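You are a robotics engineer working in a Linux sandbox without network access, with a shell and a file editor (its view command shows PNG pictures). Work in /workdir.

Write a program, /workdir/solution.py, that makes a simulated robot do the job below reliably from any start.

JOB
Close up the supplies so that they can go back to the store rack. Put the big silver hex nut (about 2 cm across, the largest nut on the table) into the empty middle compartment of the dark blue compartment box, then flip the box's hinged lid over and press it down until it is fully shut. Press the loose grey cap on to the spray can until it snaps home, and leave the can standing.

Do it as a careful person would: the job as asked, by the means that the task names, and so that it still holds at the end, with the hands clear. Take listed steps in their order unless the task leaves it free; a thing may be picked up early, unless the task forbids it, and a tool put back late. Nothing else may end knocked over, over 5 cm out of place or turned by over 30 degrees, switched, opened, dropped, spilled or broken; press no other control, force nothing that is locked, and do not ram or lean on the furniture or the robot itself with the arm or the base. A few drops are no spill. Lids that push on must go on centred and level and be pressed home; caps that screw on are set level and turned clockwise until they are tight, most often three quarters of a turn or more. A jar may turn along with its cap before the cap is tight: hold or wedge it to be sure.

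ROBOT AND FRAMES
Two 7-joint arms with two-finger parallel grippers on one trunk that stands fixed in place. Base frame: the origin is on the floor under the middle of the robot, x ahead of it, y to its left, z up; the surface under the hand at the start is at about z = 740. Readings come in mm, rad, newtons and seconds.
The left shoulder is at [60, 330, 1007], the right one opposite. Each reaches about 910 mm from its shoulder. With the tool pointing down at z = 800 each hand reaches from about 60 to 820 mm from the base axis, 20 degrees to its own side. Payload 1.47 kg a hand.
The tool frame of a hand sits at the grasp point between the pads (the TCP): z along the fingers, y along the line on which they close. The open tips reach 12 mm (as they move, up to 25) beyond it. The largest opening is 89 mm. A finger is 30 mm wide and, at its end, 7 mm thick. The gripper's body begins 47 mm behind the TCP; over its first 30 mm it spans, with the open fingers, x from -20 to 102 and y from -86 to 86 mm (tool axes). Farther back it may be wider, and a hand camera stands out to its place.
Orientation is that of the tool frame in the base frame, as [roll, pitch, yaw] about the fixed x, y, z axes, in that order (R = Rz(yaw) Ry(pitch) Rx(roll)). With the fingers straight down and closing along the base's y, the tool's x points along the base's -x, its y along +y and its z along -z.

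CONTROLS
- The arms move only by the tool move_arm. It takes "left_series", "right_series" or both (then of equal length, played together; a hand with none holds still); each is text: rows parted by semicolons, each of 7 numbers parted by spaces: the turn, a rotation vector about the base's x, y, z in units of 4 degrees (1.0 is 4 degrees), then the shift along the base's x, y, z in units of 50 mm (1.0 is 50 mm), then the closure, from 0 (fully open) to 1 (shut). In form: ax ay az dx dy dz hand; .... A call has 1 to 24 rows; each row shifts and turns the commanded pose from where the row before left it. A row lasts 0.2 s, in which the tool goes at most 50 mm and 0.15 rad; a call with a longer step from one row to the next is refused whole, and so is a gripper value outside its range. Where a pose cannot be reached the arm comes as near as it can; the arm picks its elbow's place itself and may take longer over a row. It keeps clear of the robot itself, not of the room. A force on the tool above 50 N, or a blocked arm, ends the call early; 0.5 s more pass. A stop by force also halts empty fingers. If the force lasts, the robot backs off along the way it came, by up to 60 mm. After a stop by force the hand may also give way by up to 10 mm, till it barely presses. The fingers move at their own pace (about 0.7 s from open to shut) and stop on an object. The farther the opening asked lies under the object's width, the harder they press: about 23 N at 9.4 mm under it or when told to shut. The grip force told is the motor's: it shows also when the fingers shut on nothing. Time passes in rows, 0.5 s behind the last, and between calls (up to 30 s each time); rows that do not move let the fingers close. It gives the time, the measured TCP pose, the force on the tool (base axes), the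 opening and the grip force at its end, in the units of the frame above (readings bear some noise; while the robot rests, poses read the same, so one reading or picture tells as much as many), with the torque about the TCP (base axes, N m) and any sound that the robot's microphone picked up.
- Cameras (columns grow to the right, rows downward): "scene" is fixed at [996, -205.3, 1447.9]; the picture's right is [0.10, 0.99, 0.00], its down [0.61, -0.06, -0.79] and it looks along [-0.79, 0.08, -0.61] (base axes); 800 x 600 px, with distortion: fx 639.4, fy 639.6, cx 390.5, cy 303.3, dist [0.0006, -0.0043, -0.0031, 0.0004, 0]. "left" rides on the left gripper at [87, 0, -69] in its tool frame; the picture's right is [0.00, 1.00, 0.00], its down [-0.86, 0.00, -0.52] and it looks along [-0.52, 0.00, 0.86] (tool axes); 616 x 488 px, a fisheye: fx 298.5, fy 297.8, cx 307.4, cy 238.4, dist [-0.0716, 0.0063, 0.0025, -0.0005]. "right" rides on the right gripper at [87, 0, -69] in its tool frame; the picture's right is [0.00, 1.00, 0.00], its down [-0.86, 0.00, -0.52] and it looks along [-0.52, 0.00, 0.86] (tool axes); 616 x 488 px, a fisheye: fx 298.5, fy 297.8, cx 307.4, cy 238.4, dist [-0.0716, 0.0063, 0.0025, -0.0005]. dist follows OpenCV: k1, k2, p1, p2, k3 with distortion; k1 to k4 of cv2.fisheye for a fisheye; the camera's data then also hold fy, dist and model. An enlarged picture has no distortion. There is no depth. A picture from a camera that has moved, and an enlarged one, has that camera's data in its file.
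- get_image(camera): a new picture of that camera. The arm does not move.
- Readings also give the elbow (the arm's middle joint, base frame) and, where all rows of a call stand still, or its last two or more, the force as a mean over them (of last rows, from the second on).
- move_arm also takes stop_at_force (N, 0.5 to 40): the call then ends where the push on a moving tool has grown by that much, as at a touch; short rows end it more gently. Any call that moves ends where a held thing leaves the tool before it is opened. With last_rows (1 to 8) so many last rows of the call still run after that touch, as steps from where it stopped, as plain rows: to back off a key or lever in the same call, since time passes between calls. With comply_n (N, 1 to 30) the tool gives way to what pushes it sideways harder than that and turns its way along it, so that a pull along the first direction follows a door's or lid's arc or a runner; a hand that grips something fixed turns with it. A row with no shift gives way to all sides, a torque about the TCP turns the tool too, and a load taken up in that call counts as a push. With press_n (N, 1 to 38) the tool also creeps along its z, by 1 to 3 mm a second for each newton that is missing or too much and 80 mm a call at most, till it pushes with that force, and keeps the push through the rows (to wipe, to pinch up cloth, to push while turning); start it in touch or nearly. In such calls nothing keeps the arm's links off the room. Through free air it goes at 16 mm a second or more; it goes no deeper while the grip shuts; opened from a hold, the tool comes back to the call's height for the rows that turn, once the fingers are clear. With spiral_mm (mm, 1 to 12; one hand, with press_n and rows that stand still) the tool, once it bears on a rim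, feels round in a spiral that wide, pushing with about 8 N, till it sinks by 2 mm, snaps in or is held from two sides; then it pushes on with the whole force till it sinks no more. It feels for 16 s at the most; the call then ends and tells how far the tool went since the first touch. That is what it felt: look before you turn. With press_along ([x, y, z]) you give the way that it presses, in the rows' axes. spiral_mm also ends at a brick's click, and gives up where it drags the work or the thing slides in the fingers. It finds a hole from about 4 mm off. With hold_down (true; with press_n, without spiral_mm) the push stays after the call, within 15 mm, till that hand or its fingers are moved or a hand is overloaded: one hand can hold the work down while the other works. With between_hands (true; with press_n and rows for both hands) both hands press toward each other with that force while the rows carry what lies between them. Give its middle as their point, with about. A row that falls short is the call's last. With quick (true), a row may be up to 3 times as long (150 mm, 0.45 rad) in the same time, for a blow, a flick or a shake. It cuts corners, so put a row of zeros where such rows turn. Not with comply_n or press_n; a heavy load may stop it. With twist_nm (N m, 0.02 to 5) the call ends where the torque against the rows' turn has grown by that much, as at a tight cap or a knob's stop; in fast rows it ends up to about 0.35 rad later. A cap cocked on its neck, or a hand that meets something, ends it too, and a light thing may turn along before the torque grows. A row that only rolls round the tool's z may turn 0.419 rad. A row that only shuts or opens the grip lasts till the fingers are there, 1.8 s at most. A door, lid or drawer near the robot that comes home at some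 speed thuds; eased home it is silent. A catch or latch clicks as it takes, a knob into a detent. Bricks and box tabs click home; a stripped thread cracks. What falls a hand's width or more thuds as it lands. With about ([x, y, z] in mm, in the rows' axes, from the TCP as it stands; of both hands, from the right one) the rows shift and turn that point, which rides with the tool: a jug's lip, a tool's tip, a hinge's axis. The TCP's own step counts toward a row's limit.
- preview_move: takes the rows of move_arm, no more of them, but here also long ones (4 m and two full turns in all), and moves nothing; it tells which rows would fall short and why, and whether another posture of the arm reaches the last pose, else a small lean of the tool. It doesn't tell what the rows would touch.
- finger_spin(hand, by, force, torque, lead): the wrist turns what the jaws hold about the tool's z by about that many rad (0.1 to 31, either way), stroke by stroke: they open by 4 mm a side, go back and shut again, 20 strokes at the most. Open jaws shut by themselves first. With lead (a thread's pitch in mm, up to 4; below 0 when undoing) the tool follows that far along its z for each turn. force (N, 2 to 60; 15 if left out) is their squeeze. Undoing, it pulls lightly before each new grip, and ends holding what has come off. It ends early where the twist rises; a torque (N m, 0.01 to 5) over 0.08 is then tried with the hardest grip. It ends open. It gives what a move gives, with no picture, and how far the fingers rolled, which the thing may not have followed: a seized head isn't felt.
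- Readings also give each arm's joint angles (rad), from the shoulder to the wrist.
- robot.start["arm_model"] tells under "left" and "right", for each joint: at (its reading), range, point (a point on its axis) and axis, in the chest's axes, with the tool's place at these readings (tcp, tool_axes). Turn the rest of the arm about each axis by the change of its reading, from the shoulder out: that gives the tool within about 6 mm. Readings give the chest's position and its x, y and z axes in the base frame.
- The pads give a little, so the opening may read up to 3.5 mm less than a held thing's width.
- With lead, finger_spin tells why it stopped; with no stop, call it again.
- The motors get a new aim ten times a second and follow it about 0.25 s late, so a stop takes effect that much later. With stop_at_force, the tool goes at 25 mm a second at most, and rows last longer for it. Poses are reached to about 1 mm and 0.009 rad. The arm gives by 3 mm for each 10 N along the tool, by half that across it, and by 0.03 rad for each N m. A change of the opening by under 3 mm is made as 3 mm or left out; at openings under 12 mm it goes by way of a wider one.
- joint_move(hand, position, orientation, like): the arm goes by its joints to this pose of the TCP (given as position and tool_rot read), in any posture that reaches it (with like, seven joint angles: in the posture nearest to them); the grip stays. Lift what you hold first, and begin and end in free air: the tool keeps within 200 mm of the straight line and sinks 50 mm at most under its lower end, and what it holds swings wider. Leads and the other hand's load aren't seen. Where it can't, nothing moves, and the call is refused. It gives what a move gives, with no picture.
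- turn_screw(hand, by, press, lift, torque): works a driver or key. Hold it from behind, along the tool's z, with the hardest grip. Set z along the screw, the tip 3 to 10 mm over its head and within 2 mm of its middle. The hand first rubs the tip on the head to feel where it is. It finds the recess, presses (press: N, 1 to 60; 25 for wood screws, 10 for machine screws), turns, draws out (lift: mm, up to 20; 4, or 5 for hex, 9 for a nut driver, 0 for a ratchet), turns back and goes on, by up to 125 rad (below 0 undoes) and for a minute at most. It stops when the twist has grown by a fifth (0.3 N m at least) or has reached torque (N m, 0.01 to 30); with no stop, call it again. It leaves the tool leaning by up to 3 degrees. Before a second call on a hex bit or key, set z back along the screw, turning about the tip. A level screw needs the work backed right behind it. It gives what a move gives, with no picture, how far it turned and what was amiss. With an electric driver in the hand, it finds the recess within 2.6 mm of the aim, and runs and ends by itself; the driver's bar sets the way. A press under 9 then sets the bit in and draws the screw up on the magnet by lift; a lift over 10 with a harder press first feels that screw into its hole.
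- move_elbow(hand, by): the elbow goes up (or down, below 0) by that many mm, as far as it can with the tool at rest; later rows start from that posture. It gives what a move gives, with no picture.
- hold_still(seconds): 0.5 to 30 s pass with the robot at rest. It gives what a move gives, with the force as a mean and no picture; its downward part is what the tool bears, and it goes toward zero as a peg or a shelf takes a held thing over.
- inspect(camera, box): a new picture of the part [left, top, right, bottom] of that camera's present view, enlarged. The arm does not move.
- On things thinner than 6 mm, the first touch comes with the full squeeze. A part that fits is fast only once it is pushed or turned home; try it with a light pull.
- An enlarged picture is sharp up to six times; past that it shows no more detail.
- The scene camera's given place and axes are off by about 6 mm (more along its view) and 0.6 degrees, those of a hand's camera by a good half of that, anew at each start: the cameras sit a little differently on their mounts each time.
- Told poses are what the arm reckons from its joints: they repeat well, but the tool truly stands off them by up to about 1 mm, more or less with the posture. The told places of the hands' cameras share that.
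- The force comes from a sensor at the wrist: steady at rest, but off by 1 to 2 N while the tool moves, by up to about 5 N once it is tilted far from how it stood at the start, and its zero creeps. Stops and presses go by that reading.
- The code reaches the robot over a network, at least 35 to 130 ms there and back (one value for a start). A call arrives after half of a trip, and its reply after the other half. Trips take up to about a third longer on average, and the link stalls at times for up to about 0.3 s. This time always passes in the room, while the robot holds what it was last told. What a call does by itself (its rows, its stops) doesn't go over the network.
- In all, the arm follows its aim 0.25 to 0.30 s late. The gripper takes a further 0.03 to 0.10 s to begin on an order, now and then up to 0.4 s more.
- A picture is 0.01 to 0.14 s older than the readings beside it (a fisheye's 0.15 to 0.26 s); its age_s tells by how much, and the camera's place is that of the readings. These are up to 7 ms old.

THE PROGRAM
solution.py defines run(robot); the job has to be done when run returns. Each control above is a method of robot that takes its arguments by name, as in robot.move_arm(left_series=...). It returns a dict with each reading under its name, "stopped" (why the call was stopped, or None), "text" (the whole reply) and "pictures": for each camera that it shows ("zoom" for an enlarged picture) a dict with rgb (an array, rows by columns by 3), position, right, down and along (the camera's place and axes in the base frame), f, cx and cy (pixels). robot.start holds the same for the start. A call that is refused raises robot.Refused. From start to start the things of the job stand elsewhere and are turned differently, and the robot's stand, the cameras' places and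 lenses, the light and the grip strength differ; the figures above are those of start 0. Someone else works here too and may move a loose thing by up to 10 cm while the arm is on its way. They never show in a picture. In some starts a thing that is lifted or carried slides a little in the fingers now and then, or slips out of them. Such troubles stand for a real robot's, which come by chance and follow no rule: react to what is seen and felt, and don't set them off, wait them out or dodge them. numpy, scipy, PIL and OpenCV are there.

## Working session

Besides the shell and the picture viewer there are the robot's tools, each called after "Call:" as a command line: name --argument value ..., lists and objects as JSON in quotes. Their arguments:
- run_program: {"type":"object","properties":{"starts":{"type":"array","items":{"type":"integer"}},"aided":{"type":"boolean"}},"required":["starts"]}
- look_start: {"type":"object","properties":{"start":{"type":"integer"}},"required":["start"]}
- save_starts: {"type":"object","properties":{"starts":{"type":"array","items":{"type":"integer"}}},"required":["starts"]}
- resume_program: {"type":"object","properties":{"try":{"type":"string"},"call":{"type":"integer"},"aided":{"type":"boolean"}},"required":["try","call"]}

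Start 0 reads:
time: 0.0
left_position: [391.3, 8.3, 1142.1]
left_tool_rot: [-3.142, 0.0, -3.14]
left_wrist_force: [0.0, 0.0, 0.0]
left_wrist_torque: [0.0, 0.0, 0.0]
left_finger_gap: 88.8
left_finger_force: 0.2
left_joint angles: [0.674, -0.023, 0.096, 1.562, 0.002, 1.602, -2.372]
left_elbow: [92.9, 297.9, 1301.1]
right_position: [426.1, -479.6, 1056.7]
right_tool_rot: [-3.14, 0.0, 3.14]
right_wrist_force: [0.0, 0.0, 0.0]
right_wrist_torque: [0.0, 0.0, 0.0]
right_finger_gap: 88.8
right_finger_force: 0.1
right_joint angles: [-1.147, -0.368, 0.635, 2.072, 0.218, 1.375, 2.557]
right_elbow: [61.1, -257.1, 1296.1]
chest position: [0.0, 0.1, 1006.8]
chest axes: [[1.0, 0.0, 0.0], [0.0, 1.0, 0.0], [0.0, 0.0, 1.0]]
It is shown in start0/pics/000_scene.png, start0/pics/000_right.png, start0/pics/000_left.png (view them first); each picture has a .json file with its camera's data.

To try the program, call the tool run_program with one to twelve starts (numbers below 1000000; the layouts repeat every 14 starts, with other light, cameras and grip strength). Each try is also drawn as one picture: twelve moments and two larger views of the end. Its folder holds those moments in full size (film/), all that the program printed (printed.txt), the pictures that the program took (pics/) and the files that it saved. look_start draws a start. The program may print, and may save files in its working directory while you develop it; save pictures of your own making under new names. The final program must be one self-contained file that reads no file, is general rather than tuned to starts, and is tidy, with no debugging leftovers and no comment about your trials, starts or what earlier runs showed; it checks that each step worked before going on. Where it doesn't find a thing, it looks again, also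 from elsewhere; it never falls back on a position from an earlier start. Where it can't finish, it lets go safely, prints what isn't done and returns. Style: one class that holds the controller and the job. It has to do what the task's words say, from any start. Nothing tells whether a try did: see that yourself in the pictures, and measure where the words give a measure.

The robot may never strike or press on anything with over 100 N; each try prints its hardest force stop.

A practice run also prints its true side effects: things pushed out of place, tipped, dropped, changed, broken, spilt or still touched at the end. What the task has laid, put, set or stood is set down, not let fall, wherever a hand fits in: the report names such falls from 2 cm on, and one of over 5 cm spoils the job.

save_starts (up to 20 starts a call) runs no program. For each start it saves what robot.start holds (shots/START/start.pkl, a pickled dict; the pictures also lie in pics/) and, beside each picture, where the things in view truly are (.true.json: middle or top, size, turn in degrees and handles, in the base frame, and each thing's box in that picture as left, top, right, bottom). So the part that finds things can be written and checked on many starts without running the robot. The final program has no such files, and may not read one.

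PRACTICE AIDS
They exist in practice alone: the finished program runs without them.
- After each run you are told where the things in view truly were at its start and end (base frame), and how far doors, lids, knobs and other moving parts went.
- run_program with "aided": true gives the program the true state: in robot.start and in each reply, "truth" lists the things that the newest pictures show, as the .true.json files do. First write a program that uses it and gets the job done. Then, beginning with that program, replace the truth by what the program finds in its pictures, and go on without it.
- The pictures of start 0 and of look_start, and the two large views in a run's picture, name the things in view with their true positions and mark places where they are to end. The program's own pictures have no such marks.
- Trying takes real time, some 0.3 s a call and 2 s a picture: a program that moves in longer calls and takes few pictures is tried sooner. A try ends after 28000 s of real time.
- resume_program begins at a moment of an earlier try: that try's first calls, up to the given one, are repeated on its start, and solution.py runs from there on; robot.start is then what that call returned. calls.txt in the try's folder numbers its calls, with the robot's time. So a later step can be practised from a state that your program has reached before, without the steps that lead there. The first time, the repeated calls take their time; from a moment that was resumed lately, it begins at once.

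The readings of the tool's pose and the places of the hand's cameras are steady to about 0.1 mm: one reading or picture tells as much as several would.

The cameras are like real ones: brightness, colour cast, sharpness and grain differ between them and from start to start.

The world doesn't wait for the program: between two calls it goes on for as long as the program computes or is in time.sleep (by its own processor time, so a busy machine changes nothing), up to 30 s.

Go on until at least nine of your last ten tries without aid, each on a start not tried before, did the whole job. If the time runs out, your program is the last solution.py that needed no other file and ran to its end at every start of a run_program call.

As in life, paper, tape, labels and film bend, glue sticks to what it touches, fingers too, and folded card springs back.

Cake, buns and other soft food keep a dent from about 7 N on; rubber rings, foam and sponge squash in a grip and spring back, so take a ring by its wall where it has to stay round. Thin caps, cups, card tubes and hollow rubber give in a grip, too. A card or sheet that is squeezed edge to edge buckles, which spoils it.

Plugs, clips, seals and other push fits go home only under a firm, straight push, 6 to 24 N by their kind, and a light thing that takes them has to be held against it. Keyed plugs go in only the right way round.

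```bash
cd /workdir && ls -laR . | head -50 && cat start0/pics/*.json && nproc && free -g && python3 -c "import cv2,scipy,numpy;print(cv2.__version__,scipy.__version__,numpy.__version__)"; pip list 2>/dev/null
```

```text
.:
total 16
drwxr-xr-x  4 agent agent 4096 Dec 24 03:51 .
drwxr-xr-x 22 root  root  4096 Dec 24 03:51 ..
drwxr-xr-x  2 agent agent 4096 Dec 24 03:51 pics
drwxr-xr-x  3 agent agent 4096 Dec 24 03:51 start0

./pics:
total 8
drwxr-xr-x 2 agent agent 4096 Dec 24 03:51 .
drwxr-xr-x 4 agent agent 4096 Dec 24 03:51 ..

./start0:
total 12
drwxr-xr-x 3 agent agent 4096 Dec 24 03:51 .
drwxr-xr-x 4 agent agent 4096 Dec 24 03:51 ..
drwxr-xr-x 2 agent agent 4096 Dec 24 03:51 pics

./start0/pics:
total 1360
drwxr-xr-x 2 agent agent   4096 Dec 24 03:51 .
drwxr-xr-x 3 agent agent   4096 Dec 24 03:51 ..
-rw-r--r-- 1 agent agent    268 Jan  1  1970 000_left.json
-rw-r--r-- 1 agent agent 367660 Jan  1  1970 000_left.png
-rw-r--r-- 1 agent agent    271 Jan  1  1970 000_right.json
-rw-r--r-- 1 agent agent 444570 Jan  1  1970 000_right.png
-rw-r--r-- 1 agent agent    274 Jan  1  1970 000_scene.json
-rw-r--r-- 1 agent agent 555937 Jan  1  1970 000_scene.png
{"position": [304.8, 8.3, 1211.5], "right": [-0.0021, 1.0, 0.0013], "down": [0.8565, 0.0012, 0.5162], "along": [0.5162, 0.0022, -0.8565], "f": 298.5, "cx": 307.4, "cy": 238.4, "fy": 297.8, "dist": [-0.0716, 0.0063, 0.0025, -0.0005], "model": "fisheye", "age_s": 0.209}{"position": [339.9, -479.0, 1125.9], "right": [0.0013, 1.0, -0.0009], "down": [0.856, -0.0006, 0.5171], "along": [0.5171, -0.0015, -0.856], "f": 298.5, "cx": 307.4, "cy": 238.4, "fy": 297.8, "dist": [-0.0716, 0.0063, 0.0025, -0.0005], "model": "fisheye", "age_s": 0.225}{"position": [996.0, -205.3, 1447.9], "right": [0.1016, 0.9948, 0.0], "down": [0.6088, -0.0622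, -0.7909], "along": [-0.7868, 0.0803, -0.612], "f": 639.4, "cx": 390.5, "cy": 303.3, "fy": 639.6, "dist": [0.0006, -0.0043, -0.0031, 0.0004, 0], "model": "radial", "age_s": 0.128}2
               total        used        free      shared  buff/cache   available
Mem:               3           0           3           0           0           3
Swap:              0           0           0
4.12.0 1.16.1 2.3.5
```

View /workdir/start0/pics/000_scene.png

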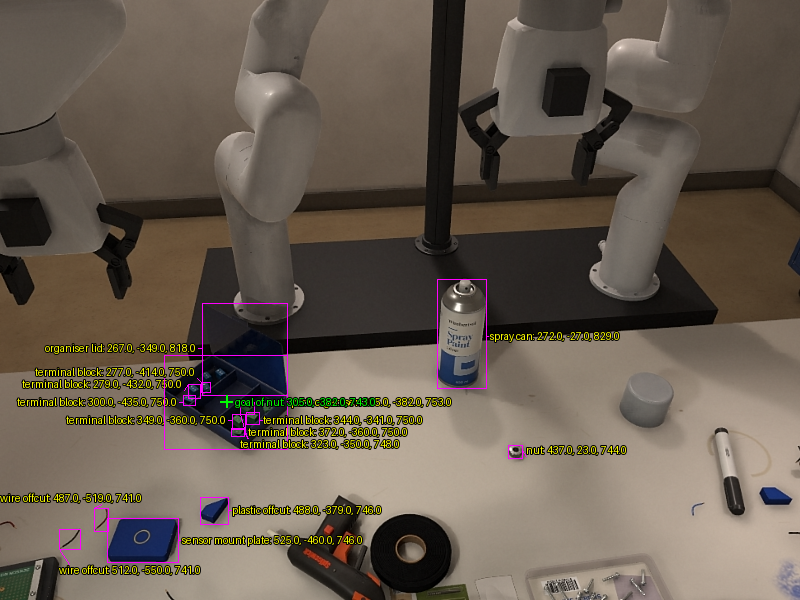

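View /workdir/start0/pics/000_right.png

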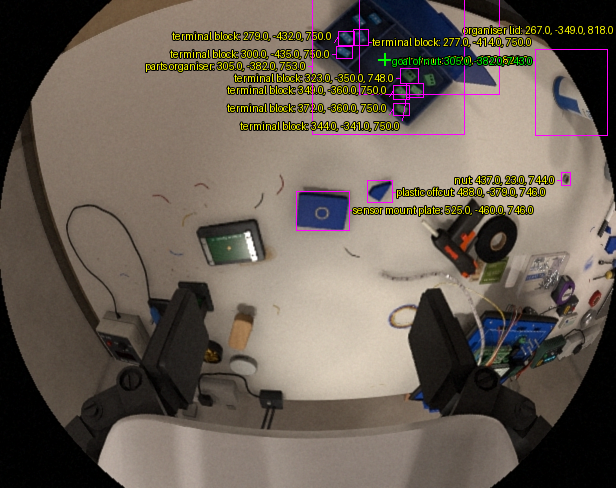

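View /workdir/start0/pics/000_left.png

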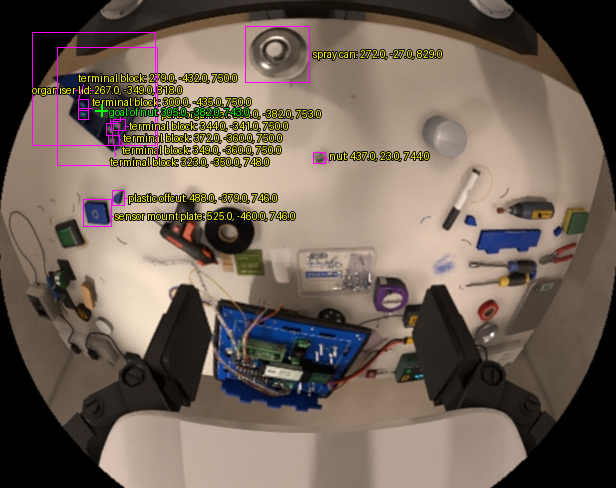

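Call:
save_starts --starts '[0,1,2,3,4,5,6,7,8,9,10,11,12,13,14,15,16,17,18,19]'

```text
shots/0: start.pkl, pics/000_scene.true.json, pics/000_right.true.json, pics/000_left.true.json
shots/1: start.pkl, pics/000_scene.true.json, pics/000_right.true.json, pics/000_left.true.json
shots/2: start.pkl, pics/000_scene.true.json, pics/000_right.true.json, pics/000_left.true.json
shots/3: start.pkl, pics/000_scene.true.json, pics/000_right.true.json, pics/000_left.true.json
shots/4: start.pkl, pics/000_scene.true.json, pics/000_right.true.json, pics/000_left.true.json
shots/5: start.pkl, pics/000_scene.true.json, pics/000_right.true.json, pics/000_left.true.json
shots/6: start.pkl, pics/000_scene.true.json, pics/000_right.true.json, pics/000_left.true.json
shots/7: start.pkl, pics/000_scene.true.json, pics/000_right.true.json, pics/000_left.true.json
shots/8: start.pkl, pics/000_scene.true.json, pics/000_right.true.json, pics/000_left.true.json
shots/9: start.pkl, pics/000_scene.true.json, pics/000_right.true.json, pics/000_left.true.json
shots/10: start.pkl, pics/000_scene.true.json, pics/000_right.true.json, pics/000_left.true.json
shots/11: start.pkl, pics/000_scene.true.json, pics/000_right.true.json, pics/000_left.true.json
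shots/12: start.pkl, pics/000_scene.true.json, pics/000_right.true.json, pics/000_left.true.json
shots/13: start.pkl, pics/000_scene.true.json, pics/000_right.true.json, pics/000_left.true.json
shots/14: start.pkl, pics/000_scene.true.json, pics/000_right.true.json, pics/000_left.true.json
shots/15: start.pkl, pics/000_scene.true.json, pics/000_right.true.json, pics/000_left.true.json
shots/16: start.pkl, pics/000_scene.true.json, pics/000_right.true.json, pics/000_left.true.json
shots/17: start.pkl, pics/000_scene.true.json, pics/000_right.true.json, pics/000_left.true.json
shots/18: start.pkl, pics/000_scene.true.json, pics/000_right.true.json, pics/000_left.true.json
shots/19: start.pkl, pics/000_scene.true.json, pics/000_right.true.json, pics/000_left.true.json
```

```bash
cd /workdir && ls shots/0 shots/0/pics && cat shots/0/pics/000_scene.true.json && python3 -c "
import pickle
s=pickle.load(open('shots/0/start.pkl','rb'))
for k,v in s.items():
    if k=='pictures':
        for c,p in v.items(): print(c,{a:(b if a!='rgb' else b.shape) for a,b in p.items()})
    else: print(k,repr(v))
"
```

```text
shots/0:
pics
start.pkl

shots/0/pics:
000_left.json
000_left.png
000_left.true.json
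000_right.json
000_right.png
000_right.true.json
000_scene.json
000_scene.png
000_scene.true.json
{"time_s": 0.0, "things": [{"name": "nut", "centre": [437.0, 23.0, 744.0], "size": [19.0, 16.0, 8.0], "yaw": 77.0, "tilt": 0, "foot_top_z": [740.0, 748.0], "box": [508, 445, 522, 458]}, {"name": "parts organiser", "top": [305.0, -382.0, 743.0], "size": [44.0, 88.0], "yaw": -131.0}, {"name": "organiser lid", "centre": [267.0, -349.0, 818.0], "handles": [[266.0, -348.0, 870.0]], "moves": "turns", "axis": [-0.66, -0.75, 0.0], "pivot": [268.0, -350.0, 768.0], "now": 91.8, "shut_open": [0.0, 92.0], "box": [202, 303, 287, 395]}, {"name": "spray can", "centre": [272.0, -27.0, 829.0], "size": [66.0, 66.0, 179.0], "yaw": 90.0, "tilt": 0, "foot_top_z": [740.0, 919.0], "box": [437, 279, 486, 388]}, {"name": "wire offcut", "centre": [487.0, -519.0, 741.0], "size": [31.0, 7.0, 2.0], "yaw": -8.0, "tilt": 0, "foot_top_z": [740.0, 742.0], "box": [94, 508, 108, 531]}, {"name": "sensor mount plate", "centre": [525.0, -460.0, 746.0], "size": [70.0, 50.0, 13.0], "yaw": -96.0, "tilt": 0, "foot_top_z": [740.0, 753.0], "box": [107, 518, 178, 562]}, {"name": "plastic offcut", "centre": [488.0, -379.0, 746.0], "size": [32.0, 18.0, 13.0], "yaw": 151.0, "tilt": 0, "foot_top_z": [740.0, 753.0], "box": [200, 497, 228, 524]}, {"name": "terminal block", "centre": [372.0, -360.0, 750.0], "size": [15.0, 9.0, 12.0], "yaw": -107.0, "tilt": 0, "foot_top_z": [744.0, 756.0], "box": [231, 428, 244, 436]}, {"name": "terminal block", "centre": [300.0, -435.0, 750.0], "size": [15.0, 9.0, 12.0], "yaw": -121.0, "tilt": 0, "foot_top_z": [744.0, 756.0], "box": [183, 395, 195, 405]}, {"name": "wire offcut", "centre": [512.0, -550.0, 741.0], "size": [29.0, 7.0, 2.0], "yaw": -32.0, "tilt": 0, "foot_top_z": [740.0, 742.0],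 "box": [59, 529, 80, 549]}, {"name": "terminal block", "centre": [349.0, -360.0, 750.0], "size": [15.0, 9.0, 12.0], "yaw": -133.0, "tilt": 0, "foot_top_z": [744.0, 756.0], "box": [232, 414, 245, 429]}, {"name": "terminal block", "centre": [279.0, -432.0, 750.0], "size": [15.0, 9.0, 12.0], "yaw": -138.0, "tilt": 0, "foot_top_z": [744.0, 756.0], "box": [188, 384, 200, 398]}, {"name": "parts organiser", "centre": [305.0, -382.0, 753.0], "size": [160.0, 98.0, 26.0], "yaw": -131.0, "tilt": 0, "foot_top_z": [740.0, 766.0], "box": [164, 355, 287, 449]}, {"name": "terminal block", "centre": [344.0, -341.0, 750.0], "size": [15.0, 9.0, 12.0], "yaw": -121.0, "tilt": 0, "foot_top_z": [744.0, 756.0], "box": [246, 412, 259, 424]}, {"name": "terminal block", "centre": [277.0, -414.0, 750.0], "size": [15.0, 9.0, 12.0], "yaw": -152.0, "tilt": 0, "foot_top_z": [744.0, 756.0], "box": [201, 382, 210, 392]}, {"name": "terminal block", "centre": [323.0, -350.0, 748.0], "size": [15.0, 9.0, 12.0], "yaw": -132.0, "tilt": 90, "foot_top_z": [744.0, 753.0], "box": [240, 402, 254, 414]}]}stopped None
text 'time: 0.0\nleft_position: [391.3, 8.3, 1142.1]\nleft_tool_rot: [-3.142, 0.0, -3.14]\nleft_wrist_force: [0.0, 0.0, 0.0]\nleft_wrist_torque: [0.0, 0.0, 0.0]\nleft_finger_gap: 88.8\nleft_finger_force: 0.2\nleft_joint angles: [0.674, -0.023, 0.096, 1.562, 0.002, 1.602, -2.372]\nleft_elbow: [92.9, 297.9, 1301.1]\nright_position: [426.1, -479.6, 1056.7]\nright_tool_rot: [-3.14, 0.0, 3.14]\nright_wrist_force: [0.0, 0.0, 0.0]\nright_wrist_torque: [0.0, 0.0, 0.0]\nright_finger_gap: 88.8\nright_finger_force: 0.1\nright_joint angles: [-1.147, -0.368, 0.635, 2.072, 0.218, 1.375, 2.557]\nright_elbow: [61.1, -257.1, 1296.1]\nchest position: [0.0, 0.1, 1006.8]\nchest axes: [[1.0, 0.0, 0.0], [0.0, 1.0, 0.0], [0.0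, 0.0, 1.0]]'
time 0.0
left_position [391.3, 8.3, 1142.1]
left_tool_rot [-3.142, 0.0, -3.14]
left_wrist_force [0.0, 0.0, 0.0]
left_wrist_torque [0.0, 0.0, 0.0]
left_finger_gap 88.8
left_finger_force 0.2
left_joint angles [0.674, -0.023, 0.096, 1.562, 0.002, 1.602, -2.372]
left_elbow [92.9, 297.9, 1301.1]
right_position [426.1, -479.6, 1056.7]
right_tool_rot [-3.14, 0.0, 3.14]
right_wrist_force [0.0, 0.0, 0.0]
right_wrist_torque [0.0, 0.0, 0.0]
right_finger_gap 88.8
right_finger_force 0.1
right_joint angles [-1.147, -0.368, 0.635, 2.072, 0.218, 1.375, 2.557]
right_elbow [61.1, -257.1, 1296.1]
chest position [0.0, 0.1, 1006.8]
chest axes [[1.0, 0.0, 0.0], [0.0, 1.0, 0.0], [0.0, 0.0, 1.0]]
scene {'position': array([ 996. , -205.3, 1447.9]), 'right': array([0.1016, 0.9948, 0.    ]), 'down': array([ 0.6088, -0.0622, -0.7909]), 'along': array([-0.7868,  0.0803, -0.612 ]), 'f': 639.4, 'cx': 390.5, 'cy': 303.3, 'fy': 639.6, 'dist': array([ 0.0006, -0.0043, -0.0031,  0.0004,  0.    ]), 'model': 'radial', 'age_s': 0.128, 'rgb': (600, 800, 3)}
right {'position': array([ 339.9, -479. , 1125.9]), 'right': array([ 1.3e-03,  1.0e+00, -9.0e-04]), 'down': array([ 8.560e-01, -6.000e-04,  5.171e-01]), 'along': array([ 0.5171, -0.0015, -0.856 ]), 'f': 298.5, 'cx': 307.4, 'cy': 238.4, 'fy': 297.8, 'dist': array([-0.0716,  0.0063,  0.0025, -0.0005]), 'model': 'fisheye', 'age_s': 0.225, 'rgb': (488, 616, 3)}
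left {'position': array([ 304.8,    8.3, 1211.5]), 'right': array([-0.0021,  1.    ,  0.0013]), 'down': array([0.8565, 0.0012, 0.5162]), 'along': array([ 0.5162,  0.0022, -0.8565]), 'f': 298.5, 'cx': 307.4, 'cy': 238.4, 'fy': 297.8, 'dist': array([-0.0716,  0.0063,  0.0025, -0.0005]), 'model': 'fisheye', 'age_s': 0.209, 'rgb': (488, 616, 3)}
arm_model {'left': {'at': [0.67335, -0.02199, 0.09582, 1.56207, 0.00227, 1.60221, -2.37103], 'range': [[-3.05433, 3.05433], [-2.02458, 2.05949], [-3.05433, 3.05433], [-0.05236, 3.15905], [-3.05433, 3.05433], [-1.65806, 3.10669], [-3.05433, 3.05433]], 'point': [[60.0, 330.0, 0.0], [60.0, 330.0, 0.0], [55.0, 334.0, 292.9], [92.7, 297.5, 294.1], [336.9, 60.9, 382.0], [336.9, 60.9, 382.0], [391.4, 8.1, 284.9]], 'axis': [[0.0, 0.0, -1.0], [0.6235, 0.7818, 0.0], [0.0171, -0.0137, -0.9998], [0.6955, 0.7186, 0.0021], [-0.7182, 0.6952, -0.0305], [0.6955, 0.7185, -0.0002], [0.0008, -0.0005, 1.0]], 'slides': [False, False, False, False, False, False, False], 'tcp': [391.3, 8.2, 135.1], 'tool_axes': [[-1.0, -0.0014, 0.0008], [-0.0014, 1.0, 0.0005], [-0.0008, 0.0005, -1.0]]}, 'right': {'at': [-1.14686, -0.36861, 0.636, 2.07153, 0.21834, 1.3748, 2.55691], 'range': [[-3.05433, 3.05433], [-2.02458, 2.05949], [-3.05433, 3.05433], [-0.05236, 3.15905], [-3.05433, 3.05433], [-1.65806, 3.10669], [-3.05433, 3.05433]], 'point': [[60.0, -330.0, 0.0], [60.0, -330.0, 0.0], [16.6, -233.8, 273.3], [61.2, -256.8, 288.5], [362.5, -437.0, 296.4], [362.5, -437.0, 296.4], [425.8, -479.3, 199.5]], 'axis': [[0.0, 0.0, 1.0], [0.9115, 0.4113, 0.0], [-0.1482, 0.3285, 0.9328], [0.5054, 0.8359, -0.214], [0.8168, -0.5435, -0.1935], [0.5537, 0.8327, -0.0015], [0.0001, -0.0019, -1.0]], 'slides': [False, False, False, False, False, False, False], 'tcp': [425.8, -479.6, 49.7],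 'tool_axes': [[-1.0, 0.0021, -0.0001], [0.0021, 1.0, -0.0019], [0.0001, -0.0019, -1.0]]}}
```

```bash
cd /workdir && python3 -c "
import json
for i in range(20):
    d={}
    for c in ['scene','left','right']:
        t=json.load(open(f'shots/{i}/pics/000_{c}.true.json'))
        t=t if isinstance(t,list) else t.get('things',t)
        for x in t:
            d[x['name']]=x
    print(i, list(d))
    for n,x in d.items():
        if any(k in n for k in ['nut','can','cap','organ']): print('   ',{a:b for a,b in x.items() if a!='box'})
"
```

```text
0 ['nut', 'parts organiser', 'organiser lid', 'spray can', 'wire offcut', 'sensor mount plate', 'plastic offcut', 'terminal block']
    {'name': 'nut', 'centre': [437.0, 23.0, 744.0], 'size': [19.0, 16.0, 8.0], 'yaw': 77.0, 'tilt': 0, 'foot_top_z': [740.0, 748.0]}
    {'name': 'parts organiser', 'centre': [305.0, -382.0, 753.0], 'size': [160.0, 98.0, 26.0], 'yaw': -131.0, 'tilt': 0, 'foot_top_z': [740.0, 766.0]}
    {'name': 'organiser lid', 'centre': [267.0, -349.0, 818.0], 'handles': [[266.0, -348.0, 870.0]], 'moves': 'turns', 'axis': [-0.66, -0.75, 0.0], 'pivot': [268.0, -350.0, 768.0], 'now': 91.8, 'shut_open': [0.0, 92.0]}
    {'name': 'spray can', 'centre': [272.0, -27.0, 829.0], 'size': [66.0, 66.0, 179.0], 'yaw': 90.0, 'tilt': 0, 'foot_top_z': [740.0, 919.0]}
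1 ['nut', 'parts organiser', 'organiser lid', 'spray can', 'terminal block']
    {'name': 'nut', 'centre': [491.0, -86.0, 744.0], 'size': [19.0, 16.0, 8.0], 'yaw': -124.0, 'tilt': 0, 'foot_top_z': [740.0, 748.0]}
    {'name': 'parts organiser', 'centre': [307.0, -351.0, 753.0], 'size': [160.0, 98.0, 26.0], 'yaw': -60.0, 'tilt': 0, 'foot_top_z': [740.0, 766.0]}
    {'name': 'organiser lid', 'centre': [264.0, -376.0, 818.0], 'handles': [[263.0, -376.0, 870.0]], 'moves': 'turns', 'axis': [0.49, -0.87, 0.0], 'pivot': [264.0, -376.0, 768.0], 'now': 90.8, 'shut_open': [0.0, 92.0]}
    {'name': 'spray can', 'centre': [313.0, 182.0, 829.0], 'size': [66.0, 66.0, 179.0], 'yaw': -50.0, 'tilt': 0, 'foot_top_z': [740.0, 919.0]}
2 ['nut', 'parts organiser', 'organiser lid', 'spray can', 'terminal block', 'plastic offcut']
    {'name': 'nut', 'centre': [494.0, -217.0, 744.0], 'size': [19.0, 16.0, 8.0], 'yaw': -3.0, 'tilt': 0, 'foot_top_z': [740.0, 748.0]}
    {'name': 'parts organiser', 'centre': [335.0, -331.0, 753.0], 'size': [160.0, 98.0, 26.0], 'yaw': 131.0, 'tilt': 0, 'foot_top_z': [740.0, 766.0]}
    {'name': 'organiser lid', 'centre': [373.0, -298.0, 818.0], 'handles': [[374.0, -297.0, 870.0]], 'moves': 'turns', 'axis': [-0.66, 0.75, 0.0], 'pivot': [372.0, -299.0, 768.0], 'now': 91.2, 'shut_open': [0.0, 92.0]}
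    {'name': 'spray can', 'centre': [306.0, 152.0, 829.0], 'size': [66.0, 66.0, 179.0], 'yaw': -120.0, 'tilt': 0, 'foot_top_z': [740.0, 919.0]}
3 ['nut', 'parts organiser', 'organiser lid', 'spray can', 'terminal block', 'plastic offcut', 'sensor mount plate']
    {'name': 'nut', 'centre': [484.0, 161.0, 744.0], 'size': [19.0, 16.0, 8.0], 'yaw': 17.0, 'tilt': 0, 'foot_top_z': [740.0, 748.0]}
    {'name': 'parts organiser', 'centre': [438.0, -467.0, 753.0], 'size': [160.0, 98.0, 26.0], 'yaw': -130.0, 'tilt': 0, 'foot_top_z': [740.0, 766.0]}
    {'name': 'organiser lid', 'centre': [399.0, -435.0, 818.0], 'handles': [[398.0, -433.0, 870.0]], 'moves': 'turns', 'axis': [-0.64, -0.77, 0.0], 'pivot': [400.0, -435.0, 768.0], 'now': 91.8, 'shut_open': [0.0, 92.0]}
    {'name': 'spray can', 'centre': [501.0, -30.0, 829.0], 'size': [66.0, 66.0, 179.0], 'yaw': -65.0, 'tilt': 0, 'foot_top_z': [740.0, 919.0]}
4 ['nut', 'parts organiser', 'organiser lid', 'spray can', 'lid', 'terminal block']
    {'name': 'nut', 'centre': [486.0, -93.0, 744.0], 'size': [19.0, 16.0, 8.0], 'yaw': 117.0, 'tilt': 0, 'foot_top_z': [740.0, 748.0]}
    {'name': 'parts organiser', 'centre': [392.0, -127.0, 753.0], 'size': [160.0, 98.0, 26.0], 'yaw': 93.0, 'tilt': 0, 'foot_top_z': [740.0, 766.0]}
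    {'name': 'organiser lid', 'centre': [442.0, -124.0, 818.0], 'handles': [[444.0, -124.0, 870.0]], 'moves': 'turns', 'axis': [-0.06, 1.0, 0.0], 'pivot': [441.0, -124.0, 768.0], 'now': 91.8, 'shut_open': [0.0, 92.0]}
    {'name': 'spray can', 'centre': [291.0, 325.0, 829.0], 'size': [66.0, 66.0, 179.0], 'yaw': 44.0, 'tilt': 0, 'foot_top_z': [740.0, 919.0]}
5 ['nut', 'parts organiser', 'organiser lid', 'spray can', 'lid', 'terminal block', 'marker pen']
    {'name': 'nut', 'centre': [370.0, -179.0, 744.0], 'size': [19.0, 16.0, 8.0], 'yaw': 124.0, 'tilt': 0, 'foot_top_z': [740.0, 748.0]}
    {'name': 'parts organiser', 'centre': [430.0, -91.0, 753.0], 'size': [160.0, 98.0, 26.0], 'yaw': -164.0, 'tilt': 0, 'foot_top_z': [740.0, 766.0]}
    {'name': 'organiser lid', 'centre': [416.0, -43.0, 818.0], 'handles': [[416.0, -41.0, 870.0]], 'moves': 'turns', 'axis': [-0.96, -0.27, 0.0], 'pivot': [417.0, -44.0, 768.0], 'now': 91.8, 'shut_open': [0.0, 92.0]}
    {'name': 'spray can', 'centre': [555.0, 115.0, 829.0], 'size': [66.0, 66.0, 179.0], 'yaw': 126.0, 'tilt': 0, 'foot_top_z': [740.0, 919.0]}
6 ['nut', 'parts organiser', 'organiser lid', 'spray can', 'terminal block', 'lid']
    {'name': 'nut', 'centre': [328.0, 115.0, 744.0], 'size': [19.0, 16.0, 8.0], 'yaw': -151.0, 'tilt': 0, 'foot_top_z': [740.0, 748.0]}
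    {'name': 'parts organiser', 'centre': [450.0, -273.0, 753.0], 'size': [160.0, 98.0, 26.0], 'yaw': -89.0, 'tilt': 0, 'foot_top_z': [740.0, 766.0]}
    {'name': 'organiser lid', 'centre': [400.0, -274.0, 818.0], 'handles': [[398.0, -274.0, 870.0]], 'moves': 'turns', 'axis': [0.02, -1.0, 0.0], 'pivot': [401.0, -274.0, 768.0], 'now': 91.8, 'shut_open': [0.0, 92.0]}
    {'name': 'spray can', 'centre': [500.0, 35.0, 829.0], 'size': [66.0, 66.0, 179.0], 'yaw': 167.0, 'tilt': 0, 'foot_top_z': [740.0, 919.0]}
7 ['nut', 'parts organiser', 'organiser lid', 'spray can', 'terminal block', 'glue gun trigger', 'cordless glue gun', 'hook-and-loop roll']
    {'name': 'nut', 'centre': [256.0, -60.0, 744.0], 'size': [19.0, 16.0, 8.0], 'yaw': -57.0, 'tilt': 0, 'foot_top_z': [740.0, 748.0]}
    {'name': 'parts organiser', 'centre': [346.0, -70.0, 753.0], 'size': [160.0, 98.0, 26.0], 'yaw': 124.0, 'tilt': 0, 'foot_top_z': [740.0, 766.0]}
    {'name': 'organiser lid', 'centre': [388.0, -42.0, 818.0], 'handles': [[390.0, -41.0, 870.0]], 'moves': 'turns', 'axis': [-0.55, 0.83, 0.0], 'pivot': [387.0, -43.0, 768.0], 'now': 91.8, 'shut_open': [0.0, 92.0]}
    {'name': 'spray can', 'centre': [396.0, 80.0, 829.0], 'size': [66.0, 66.0, 179.0], 'yaw': 173.0, 'tilt': 0, 'foot_top_z': [740.0, 919.0]}
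8 ['nut', 'parts organiser', 'organiser lid', 'spray can', 'terminal block', 'lid']
    {'name': 'nut', 'centre': [492.0, -67.0, 744.0], 'size': [19.0, 16.0, 8.0], 'yaw': -79.0, 'tilt': 0, 'foot_top_z': [740.0, 748.0]}
    {'name': 'parts organiser', 'centre': [303.0, -441.0, 753.0], 'size': [160.0, 98.0, 26.0], 'yaw': -85.0, 'tilt': 0, 'foot_top_z': [740.0, 766.0]}
    {'name': 'organiser lid', 'centre': [253.0, -445.0, 818.0], 'handles': [[251.0, -445.0, 870.0]], 'moves': 'turns', 'axis': [0.08, -1.0, 0.0], 'pivot': [254.0, -445.0, 768.0], 'now': 91.8, 'shut_open': [0.0, 92.0]}
    {'name': 'spray can', 'centre': [335.0, -109.0, 829.0], 'size': [66.0, 66.0, 179.0], 'yaw': -145.0, 'tilt': 0, 'foot_top_z': [740.0, 919.0]}
9 ['nut', 'parts organiser', 'organiser lid', 'spray can', 'terminal block', 'lid']
    {'name': 'nut', 'centre': [393.0, -277.0, 744.0], 'size': [19.0, 16.0, 8.0], 'yaw': 164.0, 'tilt': 0, 'foot_top_z': [740.0, 748.0]}
    {'name': 'parts organiser', 'centre': [358.0, -206.0, 753.0], 'size': [160.0, 98.0, 26.0], 'yaw': -168.0, 'tilt': 0, 'foot_top_z': [740.0, 766.0]}
    {'name': 'organiser lid', 'centre': [348.0, -157.0, 818.0], 'handles': [[347.0, -155.0, 870.0]], 'moves': 'turns', 'axis': [-0.98, -0.21, 0.0], 'pivot': [348.0, -158.0, 768.0], 'now': 91.8, 'shut_open': [0.0, 92.0]}
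    {'name': 'spray can', 'centre': [457.0, 43.0, 829.0], 'size': [66.0, 66.0, 179.0], 'yaw': -124.0, 'tilt': 0, 'foot_top_z': [740.0, 919.0]}
10 ['nut', 'parts organiser', 'organiser lid', 'spray can', 'plastic offcut', 'terminal block', 'lid', 'glue gun switch']
    {'name': 'nut', 'centre': [334.0, -104.0, 744.0], 'size': [19.0, 16.0, 8.0], 'yaw': 153.0, 'tilt': 0, 'foot_top_z': [740.0, 748.0]}
    {'name': 'parts organiser', 'centre': [352.0, -215.0, 753.0], 'size': [160.0, 98.0, 26.0], 'yaw': 49.0, 'tilt': 0, 'foot_top_z': [740.0, 766.0]}
    {'name': 'organiser lid', 'centre': [390.0, -248.0, 818.0], 'handles': [[391.0, -250.0, 870.0]], 'moves': 'turns', 'axis': [0.66, 0.75, 0.0], 'pivot': [389.0, -247.0, 768.0], 'now': 91.8, 'shut_open': [0.0, 92.0]}
    {'name': 'spray can', 'centre': [330.0, 8.0, 829.0], 'size': [66.0, 66.0, 179.0], 'yaw': 139.0, 'tilt': 0, 'foot_top_z': [740.0, 919.0]}
11 ['nut', 'parts organiser', 'organiser lid', 'spray can', 'lid', 'terminal block']
    {'name': 'nut', 'centre': [317.0, 106.0, 744.0], 'size': [19.0, 16.0, 8.0], 'yaw': -140.0, 'tilt': 0, 'foot_top_z': [740.0, 748.0]}
    {'name': 'parts organiser', 'centre': [390.0, -457.0, 753.0], 'size': [160.0, 98.0, 26.0], 'yaw': 56.0, 'tilt': 0, 'foot_top_z': [740.0, 766.0]}
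    {'name': 'organiser lid', 'centre': [431.0, -486.0, 818.0], 'handles': [[433.0, -487.0, 870.0]], 'moves': 'turns', 'axis': [0.57, 0.82, 0.0], 'pivot': [430.0, -485.0, 768.0], 'now': 91.8, 'shut_open': [0.0, 92.0]}
    {'name': 'spray can', 'centre': [430.0, 122.0, 829.0], 'size': [66.0, 66.0, 179.0], 'yaw': -177.0, 'tilt': 0, 'foot_top_z': [740.0, 919.0]}
12 ['nut', 'parts organiser', 'organiser lid', 'spray can', 'terminal block', 'lid']
    {'name': 'nut', 'centre': [300.0, 85.0, 744.0], 'size': [19.0, 16.0, 8.0], 'yaw': -4.0, 'tilt': 0, 'foot_top_z': [740.0, 748.0]}
    {'name': 'parts organiser', 'centre': [247.0, -213.0, 753.0], 'size': [160.0, 98.0, 26.0], 'yaw': -107.0, 'tilt': 0, 'foot_top_z': [740.0, 766.0]}
    {'name': 'organiser lid', 'centre': [199.0, -198.0, 818.0], 'handles': [[197.0, -197.0, 870.0]], 'moves': 'turns', 'axis': [-0.3, -0.95, 0.0], 'pivot': [200.0, -198.0, 768.0], 'now': 91.9, 'shut_open': [0.0, 92.0]}
    {'name': 'spray can', 'centre': [365.0, 329.0, 829.0], 'size': [66.0, 66.0, 179.0], 'yaw': 50.0, 'tilt': 0, 'foot_top_z': [740.0, 919.0]}
13 ['nut', 'parts organiser', 'organiser lid', 'spray can', 'terminal block', 'hook-and-loop roll']
    {'name': 'nut', 'centre': [330.0, -6.0, 744.0], 'size': [19.0, 16.0, 8.0], 'yaw': -2.0, 'tilt': 0, 'foot_top_z': [740.0, 748.0]}
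    {'name': 'parts organiser', 'centre': [354.0, -341.0, 753.0], 'size': [160.0, 98.0, 26.0], 'yaw': 171.0, 'tilt': 0, 'foot_top_z': [740.0, 766.0]}
    {'name': 'organiser lid', 'centre': [362.0, -291.0, 818.0], 'handles': [[363.0, -289.0, 870.0]], 'moves': 'turns', 'axis': [-0.99, 0.16, 0.0], 'pivot': [362.0, -293.0, 768.0], 'now': 91.8, 'shut_open': [0.0, 92.0]}
    {'name': 'spray can', 'centre': [230.0, 148.0, 829.0], 'size': [66.0, 66.0, 179.0], 'yaw': -169.0, 'tilt': 0, 'foot_top_z': [740.0, 919.0]}
14 ['nut', 'parts organiser', 'organiser lid', 'spray can', 'hook-and-loop roll', 'glue gun switch', 'terminal block', 'glue gun trigger', 'cordless glue gun', 'lid', 'machine screw']
    {'name': 'nut', 'centre': [437.0, 23.0, 744.0], 'size': [19.0, 16.0, 8.0], 'yaw': 77.0, 'tilt': 0, 'foot_top_z': [740.0, 748.0]}
    {'name': 'parts organiser', 'centre': [305.0, -382.0, 753.0], 'size': [160.0, 98.0, 26.0], 'yaw': -131.0, 'tilt': 0, 'foot_top_z': [740.0, 766.0]}
    {'name': 'organiser lid', 'centre': [267.0, -349.0, 818.0], 'handles': [[266.0, -348.0, 870.0]], 'moves': 'turns', 'axis': [-0.66, -0.75, 0.0], 'pivot': [268.0, -350.0, 768.0], 'now': 91.8, 'shut_open': [0.0, 92.0]}
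    {'name': 'spray can', 'centre': [272.0, -27.0, 829.0], 'size': [66.0, 66.0, 179.0], 'yaw': 90.0, 'tilt': 0, 'foot_top_z': [740.0, 919.0]}
15 ['nut', 'parts organiser', 'organiser lid', 'spray can', 'terminal block', 'plastic offcut']
    {'name': 'nut', 'centre': [491.0, -86.0, 744.0], 'size': [19.0, 16.0, 8.0], 'yaw': -124.0, 'tilt': 0, 'foot_top_z': [740.0, 748.0]}
    {'name': 'parts organiser', 'centre': [307.0, -351.0, 753.0], 'size': [160.0, 98.0, 26.0], 'yaw': -60.0, 'tilt': 0, 'foot_top_z': [740.0, 766.0]}
    {'name': 'organiser lid', 'centre': [264.0, -376.0, 818.0], 'handles': [[263.0, -376.0, 870.0]], 'moves': 'turns', 'axis': [0.49, -0.87, 0.0], 'pivot': [264.0, -376.0, 768.0], 'now': 90.8, 'shut_open': [0.0, 92.0]}
    {'name': 'spray can', 'centre': [313.0, 182.0, 829.0], 'size': [66.0, 66.0, 179.0], 'yaw': -50.0, 'tilt': 0, 'foot_top_z': [740.0, 919.0]}
16 ['nut', 'parts organiser', 'organiser lid', 'spray can', 'terminal block', 'wire offcut', 'sensor mount plate', 'plastic offcut']
    {'name': 'nut', 'centre': [494.0, -217.0, 744.0], 'size': [19.0, 16.0, 8.0], 'yaw': -3.0, 'tilt': 0, 'foot_top_z': [740.0, 748.0]}
    {'name': 'parts organiser', 'centre': [335.0, -331.0, 753.0], 'size': [160.0, 98.0, 26.0], 'yaw': 131.0, 'tilt': 0, 'foot_top_z': [740.0, 766.0]}
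    {'name': 'organiser lid', 'centre': [373.0, -298.0, 818.0], 'handles': [[374.0, -297.0, 870.0]], 'moves': 'turns', 'axis': [-0.66, 0.75, 0.0], 'pivot': [372.0, -299.0, 768.0], 'now': 91.2, 'shut_open': [0.0, 92.0]}
    {'name': 'spray can', 'centre': [306.0, 152.0, 829.0], 'size': [66.0, 66.0, 179.0], 'yaw': -120.0, 'tilt': 0, 'foot_top_z': [740.0, 919.0]}
17 ['nut', 'parts organiser', 'organiser lid', 'spray can', 'terminal block', 'sensor mount plate']
    {'name': 'nut', 'centre': [484.0, 161.0, 744.0], 'size': [19.0, 16.0, 8.0], 'yaw': 17.0, 'tilt': 0, 'foot_top_z': [740.0, 748.0]}
    {'name': 'parts organiser', 'centre': [438.0, -467.0, 753.0], 'size': [160.0, 98.0, 26.0], 'yaw': -130.0, 'tilt': 0, 'foot_top_z': [740.0, 766.0]}
    {'name': 'organiser lid', 'centre': [399.0, -435.0, 818.0], 'handles': [[398.0, -433.0, 870.0]], 'moves': 'turns', 'axis': [-0.64, -0.77, 0.0], 'pivot': [400.0, -435.0, 768.0], 'now': 91.8, 'shut_open': [0.0, 92.0]}
    {'name': 'spray can', 'centre': [501.0, -30.0, 829.0], 'size': [66.0, 66.0, 179.0], 'yaw': -65.0, 'tilt': 0, 'foot_top_z': [740.0, 919.0]}
18 ['nut', 'parts organiser', 'organiser lid', 'spray can', 'terminal block', 'lid']
    {'name': 'nut', 'centre': [486.0, -93.0, 744.0], 'size': [19.0, 16.0, 8.0], 'yaw': 117.0, 'tilt': 0, 'foot_top_z': [740.0, 748.0]}
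    {'name': 'parts organiser', 'centre': [392.0, -127.0, 753.0], 'size': [160.0, 98.0, 26.0], 'yaw': 93.0, 'tilt': 0, 'foot_top_z': [740.0, 766.0]}
    {'name': 'organiser lid', 'centre': [442.0, -124.0, 818.0], 'handles': [[444.0, -124.0, 870.0]], 'moves': 'turns', 'axis': [-0.06, 1.0, 0.0], 'pivot': [441.0, -124.0, 768.0], 'now': 91.8, 'shut_open': [0.0, 92.0]}
    {'name': 'spray can', 'centre': [291.0, 325.0, 829.0], 'size': [66.0, 66.0, 179.0], 'yaw': 44.0, 'tilt': 0, 'foot_top_z': [740.0, 919.0]}
19 ['nut', 'parts organiser', 'organiser lid', 'spray can', 'lid', 'terminal block']
    {'name': 'nut', 'centre': [370.0, -179.0, 744.0], 'size': [19.0, 16.0, 8.0], 'yaw': 124.0, 'tilt': 0, 'foot_top_z': [740.0, 748.0]}
    {'name': 'parts organiser', 'centre': [430.0, -91.0, 753.0], 'size': [160.0, 98.0, 26.0], 'yaw': -164.0, 'tilt': 0, 'foot_top_z': [740.0, 766.0]}
    {'name': 'organiser lid', 'centre': [416.0, -42.0, 818.0], 'handles': [[416.0, -41.0, 870.0]], 'moves': 'turns', 'axis': [-0.96, -0.27, 0.0], 'pivot': [417.0, -44.0, 768.0], 'now': 91.8, 'shut_open': [0.0, 92.0]}
    {'name': 'spray can', 'centre': [555.0, 115.0, 829.0], 'size': [66.0, 66.0, 179.0], 'yaw': 126.0, 'tilt': 0, 'foot_top_z': [740.0, 919.0]}
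```

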